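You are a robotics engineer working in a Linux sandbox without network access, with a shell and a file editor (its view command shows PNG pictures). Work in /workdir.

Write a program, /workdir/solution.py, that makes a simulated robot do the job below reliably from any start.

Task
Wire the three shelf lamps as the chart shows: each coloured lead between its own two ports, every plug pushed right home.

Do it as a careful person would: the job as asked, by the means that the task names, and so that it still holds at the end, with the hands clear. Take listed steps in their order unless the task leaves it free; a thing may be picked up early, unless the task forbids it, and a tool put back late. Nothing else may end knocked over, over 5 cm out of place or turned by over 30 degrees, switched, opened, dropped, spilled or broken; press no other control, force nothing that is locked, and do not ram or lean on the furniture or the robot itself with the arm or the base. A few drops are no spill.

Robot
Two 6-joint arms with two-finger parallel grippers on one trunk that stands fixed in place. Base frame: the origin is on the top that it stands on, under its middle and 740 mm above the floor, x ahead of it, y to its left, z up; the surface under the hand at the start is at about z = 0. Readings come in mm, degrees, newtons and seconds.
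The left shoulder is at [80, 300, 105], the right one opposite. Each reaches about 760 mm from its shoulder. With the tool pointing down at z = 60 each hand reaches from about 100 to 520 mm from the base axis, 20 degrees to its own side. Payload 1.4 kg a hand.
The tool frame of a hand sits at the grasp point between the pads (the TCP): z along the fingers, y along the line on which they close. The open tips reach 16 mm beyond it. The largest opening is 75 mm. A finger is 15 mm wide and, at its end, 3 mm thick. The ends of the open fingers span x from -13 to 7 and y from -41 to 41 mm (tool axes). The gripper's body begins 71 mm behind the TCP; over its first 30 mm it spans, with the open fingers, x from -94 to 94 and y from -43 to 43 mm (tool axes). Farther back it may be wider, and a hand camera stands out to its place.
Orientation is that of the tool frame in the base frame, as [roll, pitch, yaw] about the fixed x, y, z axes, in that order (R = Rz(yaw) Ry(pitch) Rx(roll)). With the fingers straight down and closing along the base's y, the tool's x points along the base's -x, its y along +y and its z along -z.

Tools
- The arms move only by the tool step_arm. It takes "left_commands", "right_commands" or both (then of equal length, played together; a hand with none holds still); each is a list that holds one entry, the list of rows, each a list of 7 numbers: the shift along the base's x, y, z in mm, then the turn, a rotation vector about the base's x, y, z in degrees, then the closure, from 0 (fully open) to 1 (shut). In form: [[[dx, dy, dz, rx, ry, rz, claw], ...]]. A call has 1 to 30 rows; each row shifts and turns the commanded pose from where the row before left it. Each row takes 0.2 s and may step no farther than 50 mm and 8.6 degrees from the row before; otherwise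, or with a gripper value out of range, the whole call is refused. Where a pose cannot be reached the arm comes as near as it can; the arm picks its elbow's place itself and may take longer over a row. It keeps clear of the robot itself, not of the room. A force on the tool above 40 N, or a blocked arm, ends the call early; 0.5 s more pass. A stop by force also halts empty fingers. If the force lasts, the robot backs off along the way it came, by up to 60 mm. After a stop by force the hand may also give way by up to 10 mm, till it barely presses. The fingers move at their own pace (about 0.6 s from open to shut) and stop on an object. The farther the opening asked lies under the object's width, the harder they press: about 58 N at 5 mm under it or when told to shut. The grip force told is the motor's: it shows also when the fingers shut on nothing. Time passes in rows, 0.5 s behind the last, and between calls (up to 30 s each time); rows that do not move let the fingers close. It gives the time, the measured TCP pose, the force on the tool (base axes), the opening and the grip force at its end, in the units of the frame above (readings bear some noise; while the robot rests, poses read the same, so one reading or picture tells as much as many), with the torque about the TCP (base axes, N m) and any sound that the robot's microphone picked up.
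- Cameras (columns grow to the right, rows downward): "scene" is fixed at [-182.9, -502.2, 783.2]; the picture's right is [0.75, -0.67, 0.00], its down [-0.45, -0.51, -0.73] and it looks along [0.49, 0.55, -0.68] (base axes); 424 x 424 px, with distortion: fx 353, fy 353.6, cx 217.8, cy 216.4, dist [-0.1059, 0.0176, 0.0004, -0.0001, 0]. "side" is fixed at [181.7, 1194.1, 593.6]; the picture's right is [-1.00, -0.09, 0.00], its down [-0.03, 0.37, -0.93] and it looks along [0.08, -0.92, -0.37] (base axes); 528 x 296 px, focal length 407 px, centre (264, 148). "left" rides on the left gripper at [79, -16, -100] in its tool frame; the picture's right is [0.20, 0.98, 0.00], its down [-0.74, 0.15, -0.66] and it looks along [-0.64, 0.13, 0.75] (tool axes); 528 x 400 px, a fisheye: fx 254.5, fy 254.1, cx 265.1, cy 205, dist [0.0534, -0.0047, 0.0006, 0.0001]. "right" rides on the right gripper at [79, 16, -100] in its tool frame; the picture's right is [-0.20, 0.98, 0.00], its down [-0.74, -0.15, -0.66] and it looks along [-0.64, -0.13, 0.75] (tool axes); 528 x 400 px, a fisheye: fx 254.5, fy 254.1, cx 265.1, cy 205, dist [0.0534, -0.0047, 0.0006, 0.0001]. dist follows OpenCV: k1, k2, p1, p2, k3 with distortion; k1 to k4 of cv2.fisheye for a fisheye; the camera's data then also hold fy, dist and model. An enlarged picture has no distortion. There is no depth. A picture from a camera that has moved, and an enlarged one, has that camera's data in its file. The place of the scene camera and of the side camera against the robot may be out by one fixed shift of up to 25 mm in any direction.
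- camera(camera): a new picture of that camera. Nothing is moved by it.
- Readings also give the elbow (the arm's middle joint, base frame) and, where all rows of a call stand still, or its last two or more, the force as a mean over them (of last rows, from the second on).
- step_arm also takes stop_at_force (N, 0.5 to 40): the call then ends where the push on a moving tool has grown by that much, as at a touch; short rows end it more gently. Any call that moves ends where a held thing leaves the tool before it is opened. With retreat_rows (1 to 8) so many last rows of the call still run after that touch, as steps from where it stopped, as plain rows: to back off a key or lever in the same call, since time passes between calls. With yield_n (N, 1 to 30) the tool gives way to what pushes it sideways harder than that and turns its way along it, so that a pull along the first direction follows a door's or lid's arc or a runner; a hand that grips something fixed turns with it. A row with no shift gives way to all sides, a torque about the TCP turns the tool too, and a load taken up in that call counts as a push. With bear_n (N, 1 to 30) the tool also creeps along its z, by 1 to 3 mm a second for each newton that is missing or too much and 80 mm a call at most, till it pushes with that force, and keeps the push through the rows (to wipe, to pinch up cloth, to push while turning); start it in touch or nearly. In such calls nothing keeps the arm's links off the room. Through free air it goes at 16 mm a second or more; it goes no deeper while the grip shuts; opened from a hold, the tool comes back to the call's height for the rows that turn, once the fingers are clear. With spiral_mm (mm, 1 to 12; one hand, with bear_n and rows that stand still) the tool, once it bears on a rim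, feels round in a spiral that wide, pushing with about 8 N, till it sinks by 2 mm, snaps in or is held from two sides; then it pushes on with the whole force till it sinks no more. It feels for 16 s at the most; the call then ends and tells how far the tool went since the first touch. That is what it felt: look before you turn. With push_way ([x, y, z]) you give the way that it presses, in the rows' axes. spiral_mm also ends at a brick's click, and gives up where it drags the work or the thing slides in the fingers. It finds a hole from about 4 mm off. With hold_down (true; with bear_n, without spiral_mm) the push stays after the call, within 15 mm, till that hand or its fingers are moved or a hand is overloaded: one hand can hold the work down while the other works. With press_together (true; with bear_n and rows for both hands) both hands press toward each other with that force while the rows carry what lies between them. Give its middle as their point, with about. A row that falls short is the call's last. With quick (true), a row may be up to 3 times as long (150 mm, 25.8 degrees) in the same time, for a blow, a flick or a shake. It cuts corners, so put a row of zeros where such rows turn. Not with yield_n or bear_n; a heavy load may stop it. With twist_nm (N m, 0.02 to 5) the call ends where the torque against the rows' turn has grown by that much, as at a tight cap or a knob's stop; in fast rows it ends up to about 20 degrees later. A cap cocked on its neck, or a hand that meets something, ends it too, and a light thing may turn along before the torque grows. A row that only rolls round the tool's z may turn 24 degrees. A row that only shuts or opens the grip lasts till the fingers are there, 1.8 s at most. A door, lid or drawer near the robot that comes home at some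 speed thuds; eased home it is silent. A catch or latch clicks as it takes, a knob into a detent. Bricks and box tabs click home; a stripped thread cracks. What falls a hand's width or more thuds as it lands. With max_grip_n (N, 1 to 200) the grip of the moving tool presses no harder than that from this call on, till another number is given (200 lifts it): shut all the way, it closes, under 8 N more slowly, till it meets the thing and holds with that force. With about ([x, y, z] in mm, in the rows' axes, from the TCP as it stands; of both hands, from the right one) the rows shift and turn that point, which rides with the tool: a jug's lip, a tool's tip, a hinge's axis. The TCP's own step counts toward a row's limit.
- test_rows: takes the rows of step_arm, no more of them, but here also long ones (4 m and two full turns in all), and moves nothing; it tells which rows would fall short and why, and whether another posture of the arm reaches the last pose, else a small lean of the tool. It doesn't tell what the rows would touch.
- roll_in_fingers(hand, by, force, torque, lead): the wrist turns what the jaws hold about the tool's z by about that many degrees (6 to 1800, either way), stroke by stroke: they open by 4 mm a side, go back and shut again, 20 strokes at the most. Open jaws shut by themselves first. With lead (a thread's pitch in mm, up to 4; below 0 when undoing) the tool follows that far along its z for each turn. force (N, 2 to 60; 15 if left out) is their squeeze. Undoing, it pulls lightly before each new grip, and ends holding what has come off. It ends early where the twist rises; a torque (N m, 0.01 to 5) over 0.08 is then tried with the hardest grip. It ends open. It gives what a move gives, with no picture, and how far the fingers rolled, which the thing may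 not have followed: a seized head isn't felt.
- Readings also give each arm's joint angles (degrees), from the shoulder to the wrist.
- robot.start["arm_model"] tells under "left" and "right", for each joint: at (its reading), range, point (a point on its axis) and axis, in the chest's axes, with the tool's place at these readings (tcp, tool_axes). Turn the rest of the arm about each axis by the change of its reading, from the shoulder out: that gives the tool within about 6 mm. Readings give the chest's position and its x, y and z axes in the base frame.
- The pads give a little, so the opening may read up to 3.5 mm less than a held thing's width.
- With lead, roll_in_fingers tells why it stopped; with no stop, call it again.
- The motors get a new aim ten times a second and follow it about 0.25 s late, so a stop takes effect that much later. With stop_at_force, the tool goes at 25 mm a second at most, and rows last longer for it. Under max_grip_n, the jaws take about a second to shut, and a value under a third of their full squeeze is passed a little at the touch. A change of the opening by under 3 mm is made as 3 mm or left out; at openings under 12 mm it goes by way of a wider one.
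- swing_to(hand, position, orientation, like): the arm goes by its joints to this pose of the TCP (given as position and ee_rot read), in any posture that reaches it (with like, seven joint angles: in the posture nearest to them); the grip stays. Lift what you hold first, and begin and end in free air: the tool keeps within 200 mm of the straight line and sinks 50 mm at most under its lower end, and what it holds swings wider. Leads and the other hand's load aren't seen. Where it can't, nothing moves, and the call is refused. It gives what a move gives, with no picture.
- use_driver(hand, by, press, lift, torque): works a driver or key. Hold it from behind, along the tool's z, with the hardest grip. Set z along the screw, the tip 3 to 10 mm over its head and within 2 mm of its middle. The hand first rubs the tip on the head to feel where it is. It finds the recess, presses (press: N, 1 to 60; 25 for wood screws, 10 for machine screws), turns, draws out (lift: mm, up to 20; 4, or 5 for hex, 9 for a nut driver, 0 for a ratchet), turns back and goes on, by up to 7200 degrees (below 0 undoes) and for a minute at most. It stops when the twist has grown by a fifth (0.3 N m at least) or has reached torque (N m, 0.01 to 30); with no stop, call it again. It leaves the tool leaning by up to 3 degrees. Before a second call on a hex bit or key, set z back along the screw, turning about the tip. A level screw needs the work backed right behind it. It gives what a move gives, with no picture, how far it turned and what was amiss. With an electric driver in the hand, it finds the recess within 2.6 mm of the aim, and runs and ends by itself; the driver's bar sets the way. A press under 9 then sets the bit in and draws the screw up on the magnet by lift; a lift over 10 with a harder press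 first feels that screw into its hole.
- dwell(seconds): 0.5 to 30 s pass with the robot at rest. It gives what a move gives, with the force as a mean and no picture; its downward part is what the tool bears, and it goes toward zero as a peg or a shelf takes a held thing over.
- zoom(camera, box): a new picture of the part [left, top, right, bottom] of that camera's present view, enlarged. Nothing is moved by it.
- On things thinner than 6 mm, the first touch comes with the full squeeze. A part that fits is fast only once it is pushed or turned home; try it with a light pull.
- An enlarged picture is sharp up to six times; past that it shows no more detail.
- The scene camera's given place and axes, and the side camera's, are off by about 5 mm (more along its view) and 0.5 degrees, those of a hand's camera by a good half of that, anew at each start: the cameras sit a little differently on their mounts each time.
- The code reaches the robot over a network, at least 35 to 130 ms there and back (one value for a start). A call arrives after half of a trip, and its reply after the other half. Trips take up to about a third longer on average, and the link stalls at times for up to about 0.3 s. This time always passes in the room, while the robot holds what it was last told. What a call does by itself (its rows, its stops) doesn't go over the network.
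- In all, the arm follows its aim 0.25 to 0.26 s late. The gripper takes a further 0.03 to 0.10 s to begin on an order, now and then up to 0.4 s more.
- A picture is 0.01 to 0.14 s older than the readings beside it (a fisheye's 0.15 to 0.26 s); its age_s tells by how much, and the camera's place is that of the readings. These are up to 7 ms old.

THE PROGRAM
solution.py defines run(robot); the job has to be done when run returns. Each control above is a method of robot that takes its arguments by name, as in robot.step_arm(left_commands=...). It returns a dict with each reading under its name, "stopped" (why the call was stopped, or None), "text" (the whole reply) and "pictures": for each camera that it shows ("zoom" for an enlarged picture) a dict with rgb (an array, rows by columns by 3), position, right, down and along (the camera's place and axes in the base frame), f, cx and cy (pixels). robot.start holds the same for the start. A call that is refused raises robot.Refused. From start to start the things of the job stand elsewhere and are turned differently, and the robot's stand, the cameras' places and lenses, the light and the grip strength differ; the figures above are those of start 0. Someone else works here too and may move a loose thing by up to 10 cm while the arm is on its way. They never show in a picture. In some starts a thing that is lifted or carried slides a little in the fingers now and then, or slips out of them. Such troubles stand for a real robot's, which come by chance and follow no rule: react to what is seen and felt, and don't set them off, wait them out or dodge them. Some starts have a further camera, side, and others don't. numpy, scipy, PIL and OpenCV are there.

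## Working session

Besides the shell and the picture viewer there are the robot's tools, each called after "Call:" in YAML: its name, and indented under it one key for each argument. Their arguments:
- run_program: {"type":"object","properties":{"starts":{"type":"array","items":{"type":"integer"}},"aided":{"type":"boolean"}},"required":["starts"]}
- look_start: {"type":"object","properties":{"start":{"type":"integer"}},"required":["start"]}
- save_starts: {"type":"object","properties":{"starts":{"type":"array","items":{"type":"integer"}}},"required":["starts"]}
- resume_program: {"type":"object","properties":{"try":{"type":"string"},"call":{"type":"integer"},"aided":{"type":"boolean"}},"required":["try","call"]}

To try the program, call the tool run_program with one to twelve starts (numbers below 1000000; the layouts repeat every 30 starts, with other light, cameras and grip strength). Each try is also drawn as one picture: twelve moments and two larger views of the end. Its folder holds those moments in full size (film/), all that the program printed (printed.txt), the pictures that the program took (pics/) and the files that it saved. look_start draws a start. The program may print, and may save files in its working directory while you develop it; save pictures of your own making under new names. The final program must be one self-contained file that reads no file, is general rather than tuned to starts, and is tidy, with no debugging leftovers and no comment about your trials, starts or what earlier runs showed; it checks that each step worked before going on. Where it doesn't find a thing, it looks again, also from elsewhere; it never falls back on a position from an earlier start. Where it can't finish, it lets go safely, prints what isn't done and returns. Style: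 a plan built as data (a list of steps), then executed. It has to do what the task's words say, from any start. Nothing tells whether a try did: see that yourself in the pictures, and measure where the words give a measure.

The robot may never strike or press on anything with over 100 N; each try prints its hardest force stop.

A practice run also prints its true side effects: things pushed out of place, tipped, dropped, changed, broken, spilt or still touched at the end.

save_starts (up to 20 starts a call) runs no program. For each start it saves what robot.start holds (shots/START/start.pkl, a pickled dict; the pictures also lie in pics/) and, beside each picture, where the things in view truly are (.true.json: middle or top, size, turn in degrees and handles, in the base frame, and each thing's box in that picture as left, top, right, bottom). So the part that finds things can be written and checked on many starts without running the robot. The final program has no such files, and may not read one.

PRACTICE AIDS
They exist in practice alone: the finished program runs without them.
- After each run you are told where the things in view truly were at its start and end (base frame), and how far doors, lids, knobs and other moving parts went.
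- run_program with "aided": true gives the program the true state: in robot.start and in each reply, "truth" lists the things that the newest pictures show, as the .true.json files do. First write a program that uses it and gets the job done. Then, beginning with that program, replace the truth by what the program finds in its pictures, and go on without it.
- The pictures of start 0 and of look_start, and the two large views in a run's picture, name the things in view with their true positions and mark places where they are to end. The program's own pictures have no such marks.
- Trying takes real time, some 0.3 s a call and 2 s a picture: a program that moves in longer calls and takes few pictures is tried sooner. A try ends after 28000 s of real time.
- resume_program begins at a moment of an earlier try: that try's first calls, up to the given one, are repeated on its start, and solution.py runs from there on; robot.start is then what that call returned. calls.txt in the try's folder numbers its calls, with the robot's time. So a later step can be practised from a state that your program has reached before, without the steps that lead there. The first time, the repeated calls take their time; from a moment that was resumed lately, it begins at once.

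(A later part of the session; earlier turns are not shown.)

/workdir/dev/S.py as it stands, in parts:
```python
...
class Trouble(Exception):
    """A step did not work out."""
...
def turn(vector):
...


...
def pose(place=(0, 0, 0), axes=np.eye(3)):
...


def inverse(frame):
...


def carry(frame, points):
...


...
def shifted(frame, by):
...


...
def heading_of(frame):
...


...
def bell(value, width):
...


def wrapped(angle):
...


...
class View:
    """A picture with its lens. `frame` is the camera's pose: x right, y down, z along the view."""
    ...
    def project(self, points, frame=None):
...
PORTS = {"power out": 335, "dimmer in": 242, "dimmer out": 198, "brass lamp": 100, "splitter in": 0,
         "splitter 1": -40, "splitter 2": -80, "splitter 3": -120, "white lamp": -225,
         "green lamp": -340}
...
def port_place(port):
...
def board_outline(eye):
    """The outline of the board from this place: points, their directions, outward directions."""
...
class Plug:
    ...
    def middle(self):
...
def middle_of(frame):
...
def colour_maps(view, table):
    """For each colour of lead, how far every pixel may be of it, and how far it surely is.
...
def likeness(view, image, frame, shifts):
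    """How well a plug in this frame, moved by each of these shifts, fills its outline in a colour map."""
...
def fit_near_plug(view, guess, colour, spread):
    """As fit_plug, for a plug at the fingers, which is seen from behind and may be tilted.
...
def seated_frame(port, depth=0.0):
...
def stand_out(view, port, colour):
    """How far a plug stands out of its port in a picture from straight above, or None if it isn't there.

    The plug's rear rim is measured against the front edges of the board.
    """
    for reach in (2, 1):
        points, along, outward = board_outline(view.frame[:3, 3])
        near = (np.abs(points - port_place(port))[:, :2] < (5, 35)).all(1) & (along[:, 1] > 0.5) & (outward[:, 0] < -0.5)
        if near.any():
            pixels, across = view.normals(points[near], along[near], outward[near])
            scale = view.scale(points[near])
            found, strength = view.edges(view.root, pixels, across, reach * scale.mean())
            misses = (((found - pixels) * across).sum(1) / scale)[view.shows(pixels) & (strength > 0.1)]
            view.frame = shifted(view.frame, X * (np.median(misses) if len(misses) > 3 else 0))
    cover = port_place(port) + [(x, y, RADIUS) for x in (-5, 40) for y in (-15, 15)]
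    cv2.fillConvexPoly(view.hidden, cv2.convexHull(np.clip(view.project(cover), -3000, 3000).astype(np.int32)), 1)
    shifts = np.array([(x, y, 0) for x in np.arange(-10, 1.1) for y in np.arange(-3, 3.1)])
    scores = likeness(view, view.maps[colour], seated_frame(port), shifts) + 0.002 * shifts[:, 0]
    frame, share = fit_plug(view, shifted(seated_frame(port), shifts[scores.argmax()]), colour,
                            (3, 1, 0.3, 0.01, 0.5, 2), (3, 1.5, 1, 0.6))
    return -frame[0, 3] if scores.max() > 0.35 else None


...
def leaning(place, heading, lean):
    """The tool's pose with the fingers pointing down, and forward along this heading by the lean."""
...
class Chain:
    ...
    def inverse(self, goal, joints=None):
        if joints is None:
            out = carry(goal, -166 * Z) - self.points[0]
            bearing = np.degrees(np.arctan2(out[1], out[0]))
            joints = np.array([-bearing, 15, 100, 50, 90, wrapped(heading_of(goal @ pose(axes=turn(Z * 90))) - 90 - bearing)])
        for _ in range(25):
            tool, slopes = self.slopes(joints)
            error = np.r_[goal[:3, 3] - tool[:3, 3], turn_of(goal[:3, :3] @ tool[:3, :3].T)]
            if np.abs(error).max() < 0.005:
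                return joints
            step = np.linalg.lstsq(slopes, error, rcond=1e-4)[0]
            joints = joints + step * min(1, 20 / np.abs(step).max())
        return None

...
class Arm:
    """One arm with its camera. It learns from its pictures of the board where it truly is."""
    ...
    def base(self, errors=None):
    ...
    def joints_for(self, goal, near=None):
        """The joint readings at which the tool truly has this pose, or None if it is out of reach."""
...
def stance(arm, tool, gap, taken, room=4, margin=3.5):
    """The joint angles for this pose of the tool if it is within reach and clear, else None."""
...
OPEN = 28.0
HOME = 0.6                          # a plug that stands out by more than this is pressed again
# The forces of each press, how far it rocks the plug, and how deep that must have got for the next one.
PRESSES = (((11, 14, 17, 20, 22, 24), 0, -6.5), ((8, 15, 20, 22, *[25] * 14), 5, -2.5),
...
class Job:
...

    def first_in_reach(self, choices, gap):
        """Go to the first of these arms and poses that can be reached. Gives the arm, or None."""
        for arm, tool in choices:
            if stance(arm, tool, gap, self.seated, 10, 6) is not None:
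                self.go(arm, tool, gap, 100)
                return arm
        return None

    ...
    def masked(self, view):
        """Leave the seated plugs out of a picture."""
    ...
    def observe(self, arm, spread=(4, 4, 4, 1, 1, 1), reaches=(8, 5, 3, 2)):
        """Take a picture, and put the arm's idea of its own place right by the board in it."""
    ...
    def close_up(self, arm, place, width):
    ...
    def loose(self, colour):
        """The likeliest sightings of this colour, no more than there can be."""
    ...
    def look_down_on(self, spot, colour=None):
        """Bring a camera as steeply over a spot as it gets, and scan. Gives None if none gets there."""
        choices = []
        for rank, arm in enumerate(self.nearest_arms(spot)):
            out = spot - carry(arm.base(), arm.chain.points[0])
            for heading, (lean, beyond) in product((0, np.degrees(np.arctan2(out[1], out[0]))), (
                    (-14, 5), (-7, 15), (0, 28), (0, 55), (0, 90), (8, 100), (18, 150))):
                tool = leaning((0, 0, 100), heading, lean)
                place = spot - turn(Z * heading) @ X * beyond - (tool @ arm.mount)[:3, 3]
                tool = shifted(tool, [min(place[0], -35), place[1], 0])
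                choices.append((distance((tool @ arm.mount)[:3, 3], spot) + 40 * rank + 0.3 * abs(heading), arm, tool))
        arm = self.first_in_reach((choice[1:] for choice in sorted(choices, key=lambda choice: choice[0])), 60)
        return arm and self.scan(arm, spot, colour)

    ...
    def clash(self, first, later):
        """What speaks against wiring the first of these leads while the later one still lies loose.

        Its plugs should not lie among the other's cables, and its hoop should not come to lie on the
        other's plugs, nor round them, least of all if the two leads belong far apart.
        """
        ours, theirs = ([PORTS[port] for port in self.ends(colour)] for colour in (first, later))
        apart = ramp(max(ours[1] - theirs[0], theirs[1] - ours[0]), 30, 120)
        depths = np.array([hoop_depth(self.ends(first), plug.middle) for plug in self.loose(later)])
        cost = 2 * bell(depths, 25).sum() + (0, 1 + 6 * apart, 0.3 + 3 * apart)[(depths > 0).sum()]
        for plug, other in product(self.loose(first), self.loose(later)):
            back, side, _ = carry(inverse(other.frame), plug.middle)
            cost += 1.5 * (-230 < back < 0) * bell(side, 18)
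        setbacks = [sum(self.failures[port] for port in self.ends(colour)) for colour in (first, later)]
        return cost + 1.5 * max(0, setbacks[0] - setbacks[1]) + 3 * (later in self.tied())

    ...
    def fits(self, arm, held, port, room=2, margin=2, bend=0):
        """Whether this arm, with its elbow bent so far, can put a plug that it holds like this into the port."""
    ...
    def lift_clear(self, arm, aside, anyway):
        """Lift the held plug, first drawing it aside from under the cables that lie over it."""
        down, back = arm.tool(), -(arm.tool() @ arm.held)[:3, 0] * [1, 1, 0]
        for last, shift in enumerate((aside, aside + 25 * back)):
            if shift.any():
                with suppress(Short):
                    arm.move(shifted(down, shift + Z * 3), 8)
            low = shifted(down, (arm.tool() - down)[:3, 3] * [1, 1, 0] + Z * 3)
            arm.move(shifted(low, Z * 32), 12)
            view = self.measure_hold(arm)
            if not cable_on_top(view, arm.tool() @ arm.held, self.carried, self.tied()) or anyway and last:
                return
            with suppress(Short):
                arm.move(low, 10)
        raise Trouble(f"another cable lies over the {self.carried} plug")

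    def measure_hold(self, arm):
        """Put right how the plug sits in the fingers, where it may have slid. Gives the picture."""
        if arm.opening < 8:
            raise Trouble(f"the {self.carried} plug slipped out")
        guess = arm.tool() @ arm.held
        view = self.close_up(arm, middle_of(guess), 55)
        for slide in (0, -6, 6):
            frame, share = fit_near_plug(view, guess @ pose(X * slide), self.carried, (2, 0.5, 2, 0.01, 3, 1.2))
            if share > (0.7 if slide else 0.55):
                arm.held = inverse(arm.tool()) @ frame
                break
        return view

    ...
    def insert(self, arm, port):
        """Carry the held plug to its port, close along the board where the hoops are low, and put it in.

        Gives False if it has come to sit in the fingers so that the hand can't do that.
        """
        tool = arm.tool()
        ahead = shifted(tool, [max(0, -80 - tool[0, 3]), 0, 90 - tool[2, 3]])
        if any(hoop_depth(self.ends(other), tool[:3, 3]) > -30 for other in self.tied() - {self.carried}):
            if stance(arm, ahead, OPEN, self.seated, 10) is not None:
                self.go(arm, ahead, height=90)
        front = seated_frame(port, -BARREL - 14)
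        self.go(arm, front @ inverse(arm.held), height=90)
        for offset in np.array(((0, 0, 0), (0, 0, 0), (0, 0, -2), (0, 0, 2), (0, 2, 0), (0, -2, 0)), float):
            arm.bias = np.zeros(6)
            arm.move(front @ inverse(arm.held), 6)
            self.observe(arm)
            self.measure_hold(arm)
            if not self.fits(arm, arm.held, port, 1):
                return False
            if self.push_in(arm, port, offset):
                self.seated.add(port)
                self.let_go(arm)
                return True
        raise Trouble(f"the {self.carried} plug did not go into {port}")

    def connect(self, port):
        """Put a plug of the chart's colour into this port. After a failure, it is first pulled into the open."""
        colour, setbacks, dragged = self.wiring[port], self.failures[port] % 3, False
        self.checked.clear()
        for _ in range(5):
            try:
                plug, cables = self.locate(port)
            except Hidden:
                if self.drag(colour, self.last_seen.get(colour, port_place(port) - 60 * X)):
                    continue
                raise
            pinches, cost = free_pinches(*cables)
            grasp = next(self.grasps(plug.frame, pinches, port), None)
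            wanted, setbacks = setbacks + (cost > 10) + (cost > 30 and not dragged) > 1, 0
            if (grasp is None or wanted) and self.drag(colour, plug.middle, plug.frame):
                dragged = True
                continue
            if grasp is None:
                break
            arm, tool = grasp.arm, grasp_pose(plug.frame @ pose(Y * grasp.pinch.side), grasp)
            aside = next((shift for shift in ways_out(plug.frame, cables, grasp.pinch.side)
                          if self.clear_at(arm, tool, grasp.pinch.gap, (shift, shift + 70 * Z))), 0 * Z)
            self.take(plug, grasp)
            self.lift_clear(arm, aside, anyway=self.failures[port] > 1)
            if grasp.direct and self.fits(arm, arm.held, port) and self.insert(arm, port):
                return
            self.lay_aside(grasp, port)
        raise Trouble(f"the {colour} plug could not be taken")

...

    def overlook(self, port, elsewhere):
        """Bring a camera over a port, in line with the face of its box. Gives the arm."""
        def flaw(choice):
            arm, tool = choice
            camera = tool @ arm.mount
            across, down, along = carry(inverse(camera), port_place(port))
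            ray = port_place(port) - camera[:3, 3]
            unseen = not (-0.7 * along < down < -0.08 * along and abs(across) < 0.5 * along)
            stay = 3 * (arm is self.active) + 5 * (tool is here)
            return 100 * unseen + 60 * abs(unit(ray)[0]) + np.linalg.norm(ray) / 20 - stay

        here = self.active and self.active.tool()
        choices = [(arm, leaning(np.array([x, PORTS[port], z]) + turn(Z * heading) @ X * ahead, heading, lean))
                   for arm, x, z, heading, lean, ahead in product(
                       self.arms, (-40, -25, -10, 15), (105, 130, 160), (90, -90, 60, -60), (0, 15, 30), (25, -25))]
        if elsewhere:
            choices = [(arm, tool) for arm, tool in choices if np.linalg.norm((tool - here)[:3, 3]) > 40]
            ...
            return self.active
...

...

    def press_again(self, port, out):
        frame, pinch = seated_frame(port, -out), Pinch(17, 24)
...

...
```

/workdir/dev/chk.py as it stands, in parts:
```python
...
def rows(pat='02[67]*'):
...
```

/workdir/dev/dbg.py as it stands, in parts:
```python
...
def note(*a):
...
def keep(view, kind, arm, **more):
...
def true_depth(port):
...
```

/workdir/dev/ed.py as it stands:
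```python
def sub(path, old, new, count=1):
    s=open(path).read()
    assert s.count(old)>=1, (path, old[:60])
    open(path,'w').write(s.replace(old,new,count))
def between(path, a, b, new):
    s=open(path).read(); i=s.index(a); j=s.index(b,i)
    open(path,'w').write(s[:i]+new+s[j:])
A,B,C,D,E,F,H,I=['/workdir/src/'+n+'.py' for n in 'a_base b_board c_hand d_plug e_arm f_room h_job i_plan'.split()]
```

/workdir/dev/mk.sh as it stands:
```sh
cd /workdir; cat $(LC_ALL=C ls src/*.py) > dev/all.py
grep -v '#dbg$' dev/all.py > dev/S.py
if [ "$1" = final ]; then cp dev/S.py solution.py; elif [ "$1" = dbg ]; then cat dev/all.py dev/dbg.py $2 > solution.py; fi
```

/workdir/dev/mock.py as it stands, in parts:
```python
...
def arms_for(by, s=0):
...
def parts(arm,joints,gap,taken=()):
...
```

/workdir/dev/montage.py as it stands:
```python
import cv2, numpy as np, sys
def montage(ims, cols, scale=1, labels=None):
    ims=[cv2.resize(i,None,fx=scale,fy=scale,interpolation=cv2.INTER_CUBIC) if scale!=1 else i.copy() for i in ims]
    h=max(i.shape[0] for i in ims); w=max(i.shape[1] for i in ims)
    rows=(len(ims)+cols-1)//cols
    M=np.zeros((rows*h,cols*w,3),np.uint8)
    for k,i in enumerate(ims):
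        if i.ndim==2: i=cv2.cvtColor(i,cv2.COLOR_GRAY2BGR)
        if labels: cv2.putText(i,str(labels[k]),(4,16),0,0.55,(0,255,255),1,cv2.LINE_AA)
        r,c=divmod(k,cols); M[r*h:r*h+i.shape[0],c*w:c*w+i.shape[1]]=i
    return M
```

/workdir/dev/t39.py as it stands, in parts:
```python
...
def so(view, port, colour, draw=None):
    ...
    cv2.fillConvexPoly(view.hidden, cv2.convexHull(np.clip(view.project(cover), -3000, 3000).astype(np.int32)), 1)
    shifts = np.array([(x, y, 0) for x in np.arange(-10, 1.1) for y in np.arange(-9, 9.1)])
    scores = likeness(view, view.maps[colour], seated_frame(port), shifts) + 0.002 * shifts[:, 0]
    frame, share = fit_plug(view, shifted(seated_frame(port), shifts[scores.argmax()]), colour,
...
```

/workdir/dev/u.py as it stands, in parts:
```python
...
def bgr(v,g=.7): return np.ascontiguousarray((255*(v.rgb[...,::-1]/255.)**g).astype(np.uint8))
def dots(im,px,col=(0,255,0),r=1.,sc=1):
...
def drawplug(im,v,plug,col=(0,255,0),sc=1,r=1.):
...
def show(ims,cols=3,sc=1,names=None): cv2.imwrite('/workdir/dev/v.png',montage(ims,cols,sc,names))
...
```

```bash
cd /workdir/dev; cat > t42.py <<'EOF'
from mock import *
S.Arm.hindered=lambda s,p:False
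for a,port,h in zip(arms_for(-75),('power out','green lamp'),(90,-90)):
  print(a.chain.low,a.chain.high,a.chain.rest)
  for heading in (90,-90,120,-120):
    tool=leaning((0,0,0),heading,-20); cam=tool@a.mount
    tool=shifted(tool,np.array([0,PORTS[port]-60*np.sign(heading),260])-cam[:3,3])
    j=a.joints_for(tool); print(a.side,heading,carry(inverse(tool@a.mount), port_place(port)),j, j is not None and parts(a,j,20))
EOF
python t42.py
```

```text
[-148.  -88.    2.  -88.    2. -118.] [173. 118. 175.  88. 178. 118.] [ 0.56 24.82 76.36 78.68 89.03  1.1 ]
left 90 [-27.17 -27.3  230.63] [-5.98 21.48 81.51 79.19 70.11 83.63] {'room': (np.float64(58.4), np.int64(8)), 'hand': np.float64(173.0), 'posts': array([251., 509., 355., 479., 446.]), 'margin': np.float64(8.8), 'joints': array([-6., 21., 82., 79., 70., 84.])}
left -90 [-27.17 -27.3  230.63] None False
left 120 [-55.01 -39.28 223.85] None False
left -120 [  3.74 -30.09 231.85] [  18.27   14.33   90.99   70.45  109.56 -102.46] {'room': (np.float64(27.3), np.int64(8)), 'hand': np.float64(173.0), 'posts': array([226., 495., 317., 462., 422.]), 'margin': np.float64(15.5), 'joints': array([  18.,   14.,   91.,   70.,  110., -102.])}
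[-148.  -88.    2.  -88.    2. -118.] [173. 118. 175.  88. 178. 118.] [ 0.57 25.57 73.82 81.11 88.86  1.  ]
right 90 [ 27.17 -27.3  230.63] None False
right -90 [ 27.17 -27.3  230.63] None False
right 120 [ -3.74 -30.09 231.85] None False
right -120 [ 55.01 -39.28 223.85] None False
```

```bash
cd /workdir/dev; cat > t42.py <<'EOF'
from mock import *
S.Arm.hindered=lambda s,p:False
for a,s in zip(arms_for(0),(1,-1)):
  for heading in (90,-90,120,-120):
    tool=leaning((0,0,0),heading*s,-20); cam=tool@a.mount
    tool=shifted(tool,np.array([0,200*s,260])-cam[:3,3])
    j=a.chain.inverse(inverse(a.base())@tool); print(a.side,heading*s,j,a.joints_for(tool), stance(a,tool,20,set(),10,6) is not None)
EOF
python t42.py; python - <<'EOF'
from itertools import product
EOF
```

```text
left 90 [-5.98 21.48 81.51 79.19 70.11 83.63] [-5.98 21.48 81.51 79.19 70.11 83.63] True
left -90 None None False
left 120 [ -2.21   2.91 104.39  63.08  72.39 119.28] None False
left -120 [ 34.95  28.99  70.64  82.17 109.92 -84.74] [ 34.95  28.99  70.64  82.17 109.92 -84.74] False
right -90 [  -5.93   21.42   81.59   79.15   70.11 -276.3 ] None False
right 90 None None False
right -120 [  -2.13    2.86  104.45   63.04   72.4  -240.63] None False
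right 120 [ 35.    29.07  70.53  82.22 109.92 275.32] None False
```

```bash
cd /workdir/dev; python - <<'EOF'
from ed import *
sub(E,'''            bearing = np.degrees(np.arctan2(out[1], out[0]))
            joints = np.array([-bearing, 15, 100, 50, 90, wrapped(heading_of(goal @ pose(axes=turn(Z * 90))) - 90 - bearing)])
''','''            bearing, mirror = np.degrees(np.arctan2(out[1], out[0])), np.sign(self.axes[0, 2])
            roll = wrapped(heading_of(goal @ pose(axes=turn(Z * 90))) - 90 - bearing)
            joints = np.array([mirror * bearing, 15, 100, 50, 90, -mirror * roll])
''')
EOF
sh mk.sh; python -c "
from mock import *
for a in arms_for(0): print(a.chain.axes.round(1).tolist())"; python t42.py; python t41.py
```

```text
[[0.0, 0.0, -1.0], [0.0, 1.0, 0.0], [0.0, 1.0, 0.0], [0.0, 1.0, 0.0], [1.0, -0.0, 0.0], [-0.0, 0.0, 1.0]]
[[0.0, 0.0, 1.0], [-0.0, 1.0, 0.0], [-0.0, 1.0, 0.0], [-0.0, 1.0, 0.0], [-1.0, -0.0, 0.0], [-0.0, 0.0, -1.0]]
left 90 [-5.98 21.48 81.51 79.19 70.11 83.63] [-5.98 21.48 81.51 79.19 70.11 83.63] True
left -90 None None False
left 120 [ -2.21   2.91 104.39  63.08  72.39 119.28] None False
left -120 [ 34.95  28.99  70.64  82.17 109.92 -84.74] [ 34.95  28.99  70.64  82.17 109.92 -84.74] False
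right -90 [-5.93 21.42 81.59 79.15 70.11 83.7 ] [-5.93 21.42 81.59 79.15 70.11 83.7 ] True
right 90 None None False
right -120 [ -2.13   2.86 104.45  63.04  72.4  119.37] None False
right 120 [ 35.    29.07  70.53  82.22 109.92 -84.68] [ 35.    29.07  70.53  82.22 109.92 -84.68] False
[-148.  -88.    2.  -88.    2. -118.] [173. 118. 175.  88. 178. 118.]
-75 power out l340:1 [120] l300:4 [-120, 120] l260:7 [-120, 90, 120]
-75 dimmer in l300:1 [90] l260:5 [-120, 90]
-75 dimmer out l340:1 [-150] l300:4 [-150, 90] l260:5 [-150, 90]
-75 brass lamp l300:2 [-150, 90] l260:2 [-150, 90]
-75 splitter in r340:1 [-90] r300:4 [-90, 150] r260:5 [-90, 150]
-75 splitter 1 r340:2 [-90, 150] r300:4 [-90, 150] r260:5 [-90, 150]
-75 splitter 2 r300:2 [-90, 150] r260:4 [-90, 120, 150]
-75 splitter 3 r300:1 [-90] r260:4 [-90, 120]
-75 white lamp r340:2 [-120, 120] r300:6 [-120, 120] r260:4 [-120, 120]
-75 green lamp r260:3 [-120]
125 power out l300:2 [-90, 150] l260:5 [-90, 120, 150]
125 dimmer in l300:3 [-120, 120] l260:5 [-120, -90, 120]
125 dimmer out l340:2 [-120, 120] l300:5 [-120, 120] l260:5 [-120, 120]
125 brass lamp l300:1 [-120] l260:4 [-120, 90]
125 splitter in l340:1 [-150] l300:4 [-150, 90] l260:4 [-150, 90]
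125 splitter 1 l340:2 [-150, 90] l300:5 [-150, 90] l260:5 [-150, 90]
125 splitter 2 l340:1 [90] l300:3 [-150, 90] l260:5 [-150, 90]
125 splitter 3 l300:1 [-150] l260:2 [-150] r300:1 [150] r260:2 [150]
125 white lamp r340:2 [-90, 150] r300:4 [-90, 150] r260:4 [-90, 150]
125 green lamp r260:4 [-90, 120]
```

```bash
cd /workdir/dev; cat > p2.py <<'EOF'
from ed import *
between(H, "    def overlook(self, port, elsewhere):", "    def press_again(", '''    def overlook(self, port, used):
        """Bring a camera high over a port, in line with the face of its box and away from the places used."""
        def serves(arm, tool):
            camera = tool @ arm.mount
            across, down, along = carry(inverse(camera), port_place(port))
            return (-0.7 * along < down < -0.08 * along and abs(across) < 0.5 * along and abs(camera[0, 3]) < 8
                    and all(np.linalg.norm(camera[:3, 3] - place) > 50 for place in used))

        if self.active and self.active.tool()[2, 3] > 100 and serves(self.active, self.active.tool()):
            return self.active
        choices = []
        for arm, height, heading, lean, back in product(
                self.arms, (300, 260, 220, 180), (90, -90, 120, -120, 150, -150, 60, -60), (-35, -20, 0), (0, 60, 120)):
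            tool = leaning((0, 0, 0), heading, lean)
            tool = shifted(tool, [0, PORTS[port] - back * np.sign(heading), height] - (tool @ arm.mount)[:3, 3])
            if serves(arm, tool):
                choices.append((abs(heading) - height - 50 * (arm is self.active), arm, tool))
        arm = self.first_in_reach(choices, 20)
        if arm is None:
            raise Trouble(f"no camera gets over {port}")
        self.observe(arm)
        return arm

    def check(self, port):
        """See that the plug is in this port and right home, and press it again if it stands out."""
        colour, readings, used = self.wiring[port], [], []
        for _ in HOME:
            arm = self.overlook(port, used)
            view = self.close_up(arm, port_place(port) - 15 * X, 75)
            used.append(view.frame[:3, 3])
            keep(view, "s", arm, port=port, colour=colour, table=self.table[arm.side])  #dbg
            out = stand_out(view, port, colour)
            note("  check", port, out if out is None else round(out, 2), np.round(view.fit[1:], 2).tolist(), view.frame[:3, 3] - port_place(port), true_depth(port))  #dbg
            readings += [] if out is None else [out]
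            if readings and np.mean(readings) < HOME[len(readings) - 1] + 0.4 * self.pressed[port]:
                return self.checked.add(port)
        if not readings:
            self.seated.discard(port)
            self.last_seen[colour] = port_place(port) - 80 * X
            raise Trouble(f"the {colour} plug has come out of {port}")
        self.pressed[port] += 1
        self.press_again(port, np.mean(readings))

''')
sub(H, "HOME = 0.6                          # a plug that stands out by more than this is pressed again\n",
       "HOME = (0.3, 0.45, 0.6)             # how far a plug may seem to stand out in the mean of 1, 2, 3 pictures\n")
sub(H, '''        """Go to the first of these arms and poses that can be reached. Gives the arm, or None."""
        for arm, tool in choices:''', '''        """Go to the cheapest of these (cost, arm, pose) that can be reached. Gives the arm, or None."""
        for _, arm, tool in sorted(choices, key=lambda choice: choice[0]):''')
sub(H, "def first_in_reach(", "def best_in_reach(")
sub(H, "arm = self.first_in_reach((choice[1:] for choice in sorted(choices, key=lambda choice: choice[0])), 60)", "arm = self.best_in_reach(choices, 60)")
sub(H, "arm = self.first_in_reach(choices, 20)", "arm = self.best_in_reach(choices, 20)")
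sub(D, "for y in np.arange(-3, 3.1)])\n    scores = likeness(view, view.maps[colour], seated_frame(port)", "for y in np.arange(-9, 9.1)])\n    scores = likeness(view, view.maps[colour], seated_frame(port)")
sub(D, "    for reach in (2, 1):\n        points, along, outward = board_outline", "    for reach in (3, 1.5, 1):\n        points, along, outward = board_outline")
# order
sub(H, '''        cost = 2 * bell(depths, 25).sum() + (0, 1 + 6 * apart, 0.3 + 3 * apart)[(depths > 0).sum()]
''', '''        stiff = np.array([bell(plug.middle[0], 70) for plug in self.loose(later)])
        cost = (bell(depths, 25) * (1.5 + 3 * stiff)).sum() + (0, 1 + 6 * apart, 0.3 + 3 * apart)[(depths > 0).sum()]
''')
sub(H, '''            wanted, setbacks = setbacks + (cost > 10) + (cost > 30 and not dragged) > 1, 0
''', '''            buried = cost > 30 or pinches[0].side != 0 and plug.frame[0, 3] > -60
            wanted, setbacks = setbacks + (cost > 10) + (buried and not dragged) > 1, 0
''')
sub(H, '''        view = self.close_up(arm, middle_of(guess), 55)
        for slide in (0, -6, 6):
            frame, share = fit_near_plug(view, guess @ pose(X * slide), self.carried, (2, 0.5, 2, 0.01, 3, 1.2))
            if share > (0.7 if slide else 0.55):
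''', '''        view = self.close_up(arm, middle_of(guess), 55)
        for slide in (0, -6, 6):
            frame, share = fit_near_plug(view, guess @ pose(X * slide), self.carried, (2, 0.5, 2, 0.01, 3, 1.2))
            view.fitted = share > (0.7 if slide else 0.55)
            if view.fitted:
''')
sub(H, "view = self.measure_hold(arm)\n            if not cable_on_top", "view = self.masked(self.measure_hold(arm))\n            if not cable_on_top")
sub(H, '''        for offset in np.array(((0, 0, 0), (0, 0, 0), (0, 0, -2), (0, 0, 2), (0, 2, 0), (0, -2, 0)), float):
''', '''        for tries, offset in enumerate((0 * Z, 0 * Z, -2 * Z, 2 * Z, 2 * Y, -2 * Y)):
''')
sub(H, '''            self.measure_hold(arm)
            if not self.fits(arm, arm.held, port, 1):
''', '''            unsure = not self.measure_hold(arm).fitted
            if unsure and tries > 1 or not self.fits(arm, arm.held, port, 1):
''')
sub(H, "Gives False if it has come to sit in the fingers so that the hand can't do that.", "Gives False if it has come to sit in the fingers so that it has to be taken anew.")
EOF
python p2.py; sh mk.sh dbg; python undef.py S.py
```

```text
unused local hue colour_maps
unused local values likeness
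unused local seen likeness
unused local share stand_out
unused local other clearance
unused local arms grasps
unused local bends grasps
unused local slopes press
unused top {'run', '_'}
long lines 10 lines 1808
```

Call:
run_program:
  starts: [45,46,47,48,49,50,52]
  aided: true

```text
start 45: the program ran to its end; ended at 628 s after 354 calls; force stops 0; side effects: none; picture: runs/028_start45/film.png
truly, at the start (base frame, mm): red lead middle [245.0, 94.0, 4.0]; red barrel plug middle [336.0, 174.0, 6.0], turned -69.0 degrees; red barrel plug middle [369.0, 91.0, 6.0], turned -73.0 degrees; blue lead middle [269.0, 349.0, 3.0]; blue barrel plug middle [390.0, 368.0, 7.0], turned -102.0 degrees; blue barrel plug middle [370.0, 280.0, 7.0], turned -102.0 degrees; yellow lead middle [261.0, -316.0, 3.0]; yellow barrel plug middle [381.0, -290.0, 7.0], turned -100.0 degrees; yellow barrel plug middle [366.0, -379.0, 7.0], turned -100.0 degrees; black lead middle [212.0, -125.0, 3.0]; black barrel plug middle [334.0, -112.0, 7.0], turned -106.0 degrees; black barrel plug middle [310.0, -199.0, 7.0], turned -106.0 degrees; orange lead middle [239.0, 5.0, 4.0]; orange barrel plug middle [359.0, 25.0, 6.0], turned -100.0 degrees; orange barrel plug middle [341.0, -62.0, 7.0], turned -102.0 degrees; wiring chart middle [642.0, 59.0, 178.0], turned -91.0 degrees
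truly, at the end (base frame, mm): red lead middle [318.0, 248.0, 16.0]; red barrel plug middle [427.0, 310.0, 34.0], turned -90.0 degrees; red barrel plug middle [427.0, 217.0, 34.0], turned -90.0 degrees; blue lead middle [321.0, 73.0, 17.0]; blue barrel plug middle [427.0, 173.0, 34.0], turned -90.0 degrees; blue barrel plug middle [427.0, -25.0, 34.0], turned -90.0 degrees; yellow lead middle [320.0, -157.0, 17.0]; yellow barrel plug middle [427.0, -65.0, 34.0], turned -90.0 degrees; yellow barrel plug middle [427.0, -250.0, 34.0], turned -90.0 degrees; black lead middle [319.0, -16.0, 16.0]; black barrel plug middle [427.0, 75.0, 34.0], turned -90.0 degrees; black barrel plug middle [427.0, -105.0, 34.0], turned -90.0 degrees; orange lead middle [325.0, -247.0, 18.0]; orange barrel plug middle [427.0, -145.0, 34.0], turned -90.0 degrees; orange barrel plug middle [427.0, -365.0, 34.0], turned -90.0 degrees; wiring chart middle [642.0, 59.0, 178.0], turned -91.0 degrees
All ten plugs are in their ports and right home.

start 46: the program ran to its end; ended at 1014 s after 548 calls; force stops 0; side effects: none; picture: runs/028_start46/film.png
truly, at the start (base frame, mm): red lead middle [228.0, 133.0, 3.0]; red barrel plug middle [339.0, 185.0, 7.0], turned -87.0 degrees; red barrel plug middle [344.0, 95.0, 7.0], turned -87.0 degrees; blue lead middle [205.0, 275.0, 3.0]; blue barrel plug middle [310.0, 338.0, 7.0], turned -81.0 degrees; blue barrel plug middle [325.0, 249.0, 7.0], turned -81.0 degrees; yellow lead middle [239.0, -155.0, 3.0]; yellow barrel plug middle [361.0, -148.0, 7.0], turned -108.0 degrees; yellow barrel plug middle [333.0, -234.0, 7.0], turned -108.0 degrees; black lead middle [174.0, -97.0, 4.0]; black barrel plug middle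 [286.0, -49.0, 7.0], turned -88.0 degrees; black barrel plug middle [289.0, -138.0, 6.0], turned -88.0 degrees; orange lead middle [245.0, 12.0, 3.0]; orange barrel plug middle [359.0, 45.0, 7.0], turned -91.0 degrees; orange barrel plug middle [357.0, -44.0, 7.0], turned -91.0 degrees; wiring chart middle [641.0, -94.0, 178.0], turned -89.0 degrees
truly, at the end (base frame, mm): red lead middle [314.0, 312.0, 17.0]; red barrel plug middle [427.0, 360.0, 34.0], turned -90.0 degrees; red barrel plug middle [427.0, 267.0, 34.0], turned -90.0 degrees; blue lead middle [321.0, 127.0, 15.0]; blue barrel plug middle [427.0, 223.0, 33.0], turned -90.0 degrees; blue barrel plug middle [427.0, 25.0, 33.0], turned -91.0 degrees; yellow lead middle [331.0, -104.0, 29.0]; yellow barrel plug middle [427.0, -200.0, 34.0], turned -90.0 degrees; yellow barrel plug middle [427.0, -15.0, 34.0], turned -90.0 degrees; black lead middle [320.0, 34.0, 15.0]; black barrel plug middle [427.0, 125.0, 34.0], turned -89.0 degrees; black barrel plug middle [427.0, -55.0, 34.0], turned -90.0 degrees; orange lead middle [363.0, -156.0, 28.0]; orange barrel plug middle [427.0, -95.0, 33.0], turned -90.0 degrees; orange barrel plug middle [427.0, -314.0, 34.0], turned -92.0 degrees; wiring chart middle [641.0, -94.0, 178.0], turned -89.0 degrees
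Could not put a yellow plug into splitter 1: the yellow plug did not go into splitter 1.
All ten plugs are in their ports and right home.

start 47: the program ran to its end; ended at 691 s after 390 calls; force stops 0; side effects: none; picture: runs/028_start47/film.png
truly, at the start (base frame, mm): red lead middle [229.0, 281.0, 3.0]; red barrel plug middle [342.0, 238.0, 7.0], turned -133.0 degrees; red barrel plug middle [280.0, 166.0, 7.0], turned -134.0 degrees; blue lead middle [205.0, 318.0, 4.0]; blue barrel plug middle [310.0, 385.0, 7.0], turned -72.0 degrees; blue barrel plug middle [323.0, 299.0, 7.0], turned -84.0 degrees; yellow lead middle [242.0, -314.0, 3.0]; yellow barrel plug middle [342.0, -244.0, 7.0], turned -76.0 degrees; yellow barrel plug middle [363.0, -331.0, 7.0], turned -76.0 degrees; black lead middle [264.0, -65.0, 3.0]; black barrel plug middle [387.0, -59.0, 7.0], turned -109.0 degrees; black barrel plug middle [358.0, -145.0, 7.0], turned -109.0 degrees; orange lead middle [278.0, 77.0, 3.0]; orange barrel plug middle [393.0, 117.0, 7.0], turned -92.0 degrees; orange barrel plug middle [390.0, 28.0, 7.0], turned -92.0 degrees; wiring chart middle [641.0, 75.0, 178.0], turned -88.0 degrees
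truly, at the end (base frame, mm): red lead middle [315.0, 357.0, 17.0]; red barrel plug middle [427.0, 410.0, 34.0], turned -90.0 degrees; red barrel plug middle [427.0, 317.0, 34.0], turned -90.0 degrees; blue lead middle [325.0, 185.0, 26.0]; blue barrel plug middle [427.0, 273.0, 34.0], turned -90.0 degrees; blue barrel plug middle [427.0, 75.0, 34.0], turned 90.0 degrees; yellow lead middle [320.0, -56.0, 17.0]; yellow barrel plug middle [427.0, 35.0, 34.0], turned -90.0 degrees; yellow barrel plug middle [427.0, -150.0, 34.0], turned -91.0 degrees; black lead middle [319.0, 84.0, 16.0]; black barrel plug middle [427.0, 175.0, 34.0], turned -90.0 degrees; black barrel plug middle [427.0, -5.0, 34.0], turned -90.0 degrees; orange lead middle [324.0, -152.0, 15.0]; orange barrel plug middle [427.0, -45.0, 34.0], turned -91.0 degrees; orange barrel plug middle [426.0, -264.0, 33.0], turned -93.0 degrees; wiring chart middle [641.0, 75.0, 178.0], turned -88.0 degrees
All ten plugs are in their ports and right home.

start 48: the program ran to its end; ended at 949 s after 522 calls; force stops 0; side effects: none; picture: runs/028_start48/film.png
truly, at the start (base frame, mm): red lead middle [194.0, 99.0, 3.0]; red barrel plug middle [319.0, 120.0, 7.0], turned -102.0 degrees; red barrel plug middle [291.0, 26.0, 7.0], turned -103.0 degrees; blue lead middle [199.0, 386.0, 3.0]; blue barrel plug middle [321.0, 390.0, 7.0], turned -109.0 degrees; blue barrel plug middle [291.0, 305.0, 7.0], turned -109.0 degrees; yellow lead middle [231.0, -231.0, 3.0]; yellow barrel plug middle [317.0, -142.0, 7.0], turned -69.0 degrees; yellow barrel plug middle [352.0, -226.0, 7.0], turned -66.0 degrees; black lead middle [186.0, -134.0, 4.0]; black barrel plug middle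 [302.0, -92.0, 7.0], turned -92.0 degrees; black barrel plug middle [298.0, -196.0, 6.0], turned -97.0 degrees; orange lead middle [279.0, 90.0, 3.0]; orange barrel plug middle [391.0, 140.0, 7.0], turned -87.0 degrees; orange barrel plug middle [395.0, 51.0, 7.0], turned -88.0 degrees; wiring chart middle [632.0, -71.0, 178.0], turned -90.0 degrees
truly, at the end (base frame, mm): red lead middle [319.0, 290.0, 21.0]; red barrel plug middle [427.0, 267.0, 34.0], turned 89.0 degrees; red barrel plug middle [427.0, 360.0, 34.0], turned -90.0 degrees; blue lead middle [320.0, 123.0, 21.0]; blue barrel plug middle [427.0, 223.0, 34.0], turned -90.0 degrees; blue barrel plug middle [427.0, 25.0, 34.0], turned -90.0 degrees; yellow lead middle [320.0, -104.0, 18.0]; yellow barrel plug middle [427.0, -15.0, 34.0], turned -89.0 degrees; yellow barrel plug middle [427.0, -200.0, 34.0], turned -90.0 degrees; black lead middle [323.0, 41.0, 19.0]; black barrel plug middle [427.0, 125.0, 34.0], turned -90.0 degrees; black barrel plug middle [427.0, -55.0, 34.0], turned 93.0 degrees; orange lead middle [353.0, -161.0, 36.0]; orange barrel plug middle [426.0, -95.0, 34.0], turned -90.0 degrees; orange barrel plug middle [426.0, -314.0, 34.0], turned -94.0 degrees; wiring chart middle [632.0, -71.0, 178.0], turned -90.0 degrees
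All ten plugs are in their ports and right home.

start 49: the program ran to its end; ended at 596 s after 351 calls; force stops 0; side effects: none; picture: runs/028_start49/film.png
truly, at the start (base frame, mm): red lead middle [212.0, 165.0, 3.0]; red barrel plug middle [312.0, 235.0, 7.0], turned -77.0 degrees; red barrel plug middle [333.0, 147.0, 7.0], turned -77.0 degrees; blue lead middle [245.0, 317.0, 3.0]; blue barrel plug middle [358.0, 365.0, 7.0], turned -88.0 degrees; blue barrel plug middle [360.0, 275.0, 7.0], turned -88.0 degrees; yellow lead middle [237.0, -267.0, 3.0]; yellow barrel plug middle [348.0, -217.0, 7.0], turned -88.0 degrees; yellow barrel plug middle [352.0, -307.0, 7.0], turned -88.0 degrees; black lead middle [218.0, -41.0, 4.0]; black barrel plug middle [323.0, 31.0, 6.0], turned -69.0 degrees; black barrel plug middle [335.0, -60.0, 7.0], turned -78.0 degrees; orange lead middle [270.0, 52.0, 3.0]; orange barrel plug middle [400.0, 81.0, 7.0], turned -100.0 degrees; orange barrel plug middle [361.0, -11.0, 7.0], turned -90.0 degrees; wiring chart middle [641.0, 14.0, 178.0], turned -86.0 degrees
truly, at the end (base frame, mm): red lead middle [319.0, 290.0, 18.0]; red barrel plug middle [427.0, 360.0, 34.0], turned -90.0 degrees; red barrel plug middle [427.0, 267.0, 34.0], turned -89.0 degrees; blue lead middle [326.0, 144.0, 20.0]; blue barrel plug middle [427.0, 223.0, 34.0], turned -90.0 degrees; blue barrel plug middle [427.0, 25.0, 34.0], turned -90.0 degrees; yellow lead middle [319.0, -112.0, 16.0]; yellow barrel plug middle [426.0, -16.0, 33.0], turned -88.0 degrees; yellow barrel plug middle [427.0, -200.0, 34.0], turned -91.0 degrees; black lead middle [319.0, 35.0, 15.0]; black barrel plug middle [427.0,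 125.0, 34.0], turned -90.0 degrees; black barrel plug middle [427.0, -55.0, 34.0], turned -91.0 degrees; orange lead middle [324.0, -204.0, 17.0]; orange barrel plug middle [427.0, -95.0, 34.0], turned -90.0 degrees; orange barrel plug middle [427.0, -315.0, 34.0], turned -90.0 degrees
All ten plugs are in their ports and right home.

start 50: the program ran to its end; ended at 787 s after 437 calls; force stops 0; side effects: none; picture: runs/028_start50/film.png
truly, at the start (base frame, mm): red lead middle [278.0, 131.0, 4.0]; red barrel plug middle [398.0, 157.0, 7.0], turned -100.0 degrees; red barrel plug middle [383.0, 68.0, 7.0], turned -100.0 degrees; blue lead middle [238.0, 450.0, 3.0]; blue barrel plug middle [361.0, 451.0, 7.0], turned -111.0 degrees; blue barrel plug middle [329.0, 367.0, 7.0], turned -111.0 degrees; yellow lead middle [230.0, -265.0, 3.0]; yellow barrel plug middle [337.0, -206.0, 7.0], turned -83.0 degrees; yellow barrel plug middle [348.0, -295.0, 7.0], turned -83.0 degrees; black lead middle [264.0, -134.0, 3.0]; black barrel plug middle [367.0, -69.0, 7.0], turned -79.0 degrees; black barrel plug middle [384.0, -157.0, 7.0], turned -79.0 degrees; orange lead middle [230.0, 93.0, 3.0]; orange barrel plug middle [351.0, 110.0, 7.0], turned -103.0 degrees; orange barrel plug middle [331.0, 23.0, 7.0], turned -103.0 degrees; wiring chart middle [643.0, 35.0, 178.0], turned -92.0 degrees
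truly, at the end (base frame, mm): red lead middle [315.0, 361.0, 16.0]; red barrel plug middle [427.0, 410.0, 34.0], turned -90.0 degrees; red barrel plug middle [427.0, 317.0, 34.0], turned -90.0 degrees; blue lead middle [321.0, 178.0, 19.0]; blue barrel plug middle [427.0, 273.0, 33.0], turned -90.0 degrees; blue barrel plug middle [427.0, 75.0, 34.0], turned -90.0 degrees; yellow lead middle [326.0, -78.0, 15.0]; yellow barrel plug middle [427.0, 35.0, 34.0], turned -90.0 degrees; yellow barrel plug middle [427.0, -150.0, 34.0], turned -90.0 degrees; black lead middle [357.0, 48.0, 33.0]; black barrel plug middle [427.0, 175.0, 34.0], turned -89.0 degrees; black barrel plug middle [427.0, -5.0, 34.0], turned -90.0 degrees; orange lead middle [374.0, -120.0, 26.0]; orange barrel plug middle [427.0, -265.0, 34.0], turned -90.0 degrees; orange barrel plug middle [427.0, -45.0, 34.0], turned -89.0 degrees
Could not put a orange plug into green lamp: the fingers did not shut on the orange plug alone.
All ten plugs are in their ports and right home.

start 52: the program ran to its end; ended at 735 s after 419 calls; force stops 0; side effects: none; picture: runs/028_start52/film.png
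truly, at the start (base frame, mm): red lead middle [200.0, 278.0, 4.0]; red barrel plug middle [322.0, 279.0, 7.0], turned -110.0 degrees; red barrel plug middle [291.0, 194.0, 7.0], turned -112.0 degrees; blue lead middle [230.0, 353.0, 3.0]; blue barrel plug middle [336.0, 414.0, 7.0], turned -81.0 degrees; blue barrel plug middle [350.0, 325.0, 7.0], turned -82.0 degrees; yellow lead middle [135.0, -97.0, 3.0]; yellow barrel plug middle [256.0, -76.0, 7.0], turned -102.0 degrees; yellow barrel plug middle [238.0, -165.0, 7.0], turned -102.0 degrees; black lead middle [261.0, -96.0, 3.0]; black barrel plug middle [383.0, -91.0, 7.0], turned -109.0 degrees; black barrel plug middle [355.0, -176.0, 7.0], turned -109.0 degrees; orange lead middle [224.0, 37.0, 3.0]; orange barrel plug middle [343.0, 67.0, 7.0], turned -97.0 degrees; orange barrel plug middle [331.0, -23.0, 7.0], turned -97.0 degrees; wiring chart middle [641.0, 167.0, 178.0], turned -88.0 degrees
truly, at the end (base frame, mm): red lead middle [315.0, 359.0, 17.0]; red barrel plug middle [427.0, 410.0, 34.0], turned -90.0 degrees; red barrel plug middle [427.0, 317.0, 34.0], turned -90.0 degrees; blue lead middle [322.0, 178.0, 15.0]; blue barrel plug middle [427.0, 273.0, 34.0], turned -90.0 degrees; blue barrel plug middle [427.0, 75.0, 34.0], turned -90.0 degrees; yellow lead middle [320.0, -56.0, 17.0]; yellow barrel plug middle [427.0, 35.0, 34.0], turned -90.0 degrees; yellow barrel plug middle [427.0, -150.0, 33.0], turned -90.0 degrees; black lead middle [332.0, 54.0, 15.0]; black barrel plug middle [427.0, 175.0, 34.0], turned -89.0 degrees; black barrel plug middle [427.0, -6.0, 34.0], turned -88.0 degrees; orange lead middle [326.0, -146.0, 16.0]; orange barrel plug middle [427.0, -45.0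, 34.0], turned -91.0 degrees; orange barrel plug middle [427.0, -265.0, 34.0], turned -91.0 degrees; wiring chart middle [641.0, 167.0, 178.0], turned -88.0 degrees
All ten plugs are in their ports and right home.
```

```bash
cd /workdir; python - <<'EOF'
import sys; sys.path.insert(0,'dev')
from chk import rows
import numpy as np
R=rows('028*')
for t in sorted({r['true'] for r in R}):
    a=np.array([r['out'] for r in R if r['true']==t and r['out'] is not None]); print(t,len(a),a.mean().round(2),a.std().round(2))
for r in R:
    if r['true']!='427.0' or r['out'] is None or abs(r['out']+.1)>.6: print(r['f'].split('runs/')[1],r['port'],r['out'],r['true'],r['cam'],r['fit'])
EOF
grep -H -E "side=-?[1-9]|!!|drag|cable on top|lay |EXC|fell short|out of reach|on something" runs/028*/log.txt | sed 's/runs.028_start//; s/.log.txt://' | tr -s ' ' | grep -v " grasp" | cut -c1-150
```

```text
425.0 3 1.64 0.1
426.0 18 0.76 1.02
427.0 103 0.08 0.86
028_start46/129s.pkl green lamp 1.09 426.0 [-0.4, -5.2, 265.0] 0.95, 1.0
028_start46/131s.pkl green lamp 3.98 426.0 [7.1, -66.5, 264.5] 0.7, 0.71
028_start46/133s.pkl green lamp 1.29 426.0 [7.5, 60.2, 262.3] 0.72, 0.97
028_start46/138s.pkl white lamp -0.71 427.0 [2.5, 2.7, 268.0] 0.93, 1.0
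028_start46/139s.pkl splitter 3 0.44 426.0 [2.6, -102.3, 268.0] 0.97, 1.0
028_start46/141s.pkl splitter 3 1.23 426.0 [4.7, 4.2, 259.2] 0.83, 1.0
028_start46/143s.pkl splitter 3 1.3 426.0 [-0.7, 63.0, 277.2] 0.95, 1.0
028_start46/159s.pkl power out 3.93 427.0 [6.8, -60.7, 269.2] 0.64, 0.9
028_start47/105s.pkl green lamp -0.1 426.0 [1.4, -4.7, 269.0] 0.94, 1.0
028_start47/110s.pkl splitter 2 1.58 427.0 [5.9, -126.7, 264.6] 0.59, 0.41
028_start47/119s.pkl brass lamp 0.69 427.0 [6.6, -6.6, 263.3] 0.8, 0.96
028_start48/112s.pkl power out 0.94 426.0 [4.4, -2.3, 269.7] 0.84, 1.0
028_start48/114s.pkl power out 2.34 426.0 [5.9, -59.6, 270.6] 0.71, 0.78
028_start48/116s.pkl power out 0.44 426.0 [0.3, 64.5, 229.0] 0.98, 1.0
028_start48/125s.pkl splitter in -0.77 427.0 [1.7, 97.9, 266.3] 0.94, 0.85
028_start48/131s.pkl splitter 3 0.41 426.0 [16.2, 3.8, 260.3] 0.9, 1.0
028_start48/133s.pkl splitter 3 -0.23 426.0 [2.3, 65.4, 234.4] 0.79, 1.0
028_start48/137s.pkl green lamp 1.75 425.0 [9.0, -6.8, 262.9] 0.91, 1.0
028_start48/139s.pkl green lamp 1.66 425.0 [9.6, 63.6, 257.3] 0.88, 1.0
028_start48/141s.pkl green lamp 1.5 425.0 [5.4, 62.8, 189.3] 0.88, 1.0
028_start48/146s.pkl green lamp 0.02 426.0 [0.3, -3.6, 267.6] 0.88, 1.0
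028_start48/150s.pkl splitter 3 -0.16 426.0 [3.8, 2.3, 261.0] 0.8, 1.0
028_start48/157s.pkl dimmer out -0.72 427.0 [3.4, -3.7, 268.9] 0.87, 0.94
028_start48/159s.pkl dimmer in 1.0 427.0 [3.7, -7.2, 266.6] 0.61, 0.0
028_start48/161s.pkl dimmer in 1.69 427.0 [2.3, 60.3, 265.3] 0.82, 0.63
028_start48/177s.pkl splitter 3 0.34 426.0 [8.4, -1.5, 263.6] 0.91, 1.0
028_start48/179s.pkl splitter 3 0.2 426.0 [-1.9, 63.3, 230.1] 0.81, 1.0
028_start48/183s.pkl green lamp 0.19 426.0 [6.0, -2.3, 260.0] 0.91, 1.0
028_start49/104s.pkl splitter 1 -0.06 426.0 [1.0, 135.2, 270.1] 0.93, 1.0
028_start50/125s.pkl power out 6.66 427.0 [7.9, -61.5, 221.3] 0.72, 0.79
028_start52/124s.pkl brass lamp 0.8 427.0 [8.9, -2.9, 261.5] 0.88, 0.94
45 346 c196 lay [-100. -130.] 0
45 552 c314 cable on top
46 399 c236 pinch Pinch(along=20, gap=18, tips=2.5, side=-12) 14.8 37.5
46 635 c351 !! the yellow plug did not go into splitter 1
46 704 c392 pinch Pinch(along=20, gap=18, tips=2.5, side=20) 16.8 62.0
46 708 c394 drag [-111.1 -49.5] 134 [-40. 69.3 0. ]
47 388 c220 cable on top
47 473 c270 pinch Pinch(along=12, gap=18, tips=2.5, side=20) 16.8 81.0
48 355 c193 lay [-165. -80.] 0
48 460 c249 cable on top
48 497 c270 pinch Pinch(along=12, gap=18, tips=2.5, side=20) 16.8 99.5
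49 236 c142 pinch Pinch(along=16, gap=18, tips=2.5, side=12) 13.5 74.5
50 242 c138 pinch Pinch(along=16, gap=18, tips=2.5, side=8) 12.5 63.5
50 283 c159 !! the fingers did not shut on the orange plug alone
50 380 c220 pinch Pinch(along=16, gap=18, tips=2.5, side=-8) 12.5 65.5
50 384 c222 drag [-182. -44.7] 162 [-80. 0. 0.]
50 475 c267 lay [-100. -340.] -30
52 242 c145 pinch Pinch(along=16, gap=18, tips=2.5, side=12) 13.5 59.8
52 480 c282 pinch Pinch(along=20, gap=18, tips=2.5, side=-20) 37.8 56.2
52 483 c284 drag [-160.8 -132.9] 173 [-69.3 40. 0. ]
52 592 c345 lay [-100. -225.] 0
```

```bash
cd /workdir/dev; cat > t43.py <<'EOF'
from u import *
def load(f):
    p=pickle.load(open(f,'rb')); v=View(p,p['frame']); v.hidden=p['hidden'].astype(np.float32); v.p=p; return v
ims=[];names=[]
for n in sys.argv[1:]:
    v=load(f'/workdir/runs/{n}.pkl'); v.maps=colour_maps(v,v.p['table']); port=v.p['port']; im=bgr(v)
    pts=board_outline(v.frame[:3,3])[0]; dots(im,v.project(pts),(0,0,255),1.5); drawplug(im,v,seated_frame(port),(0,0,255),r=1)
    c0=v.frame[0,3]
    out=stand_out(v,port,v.p['colour'])
    pts=board_outline(v.frame[:3,3])[0]; dots(im,v.project(pts),(0,255,0),1.5); drawplug(im,v,seated_frame(port),(0,255,0),r=1)
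    ims.append(im); names.append(f'{n[9:]} {out and round(out,1)} x{c0:.0f}>{v.frame[0,3]:.0f}')
show(ims,3,.8,names)
EOF
python t43.py 028_start46/{129s,131s,133s,159s} 028_start48/{114s,159s,161s} 028_start50/125s 028_start47/110s
```

```text
(no output)
```

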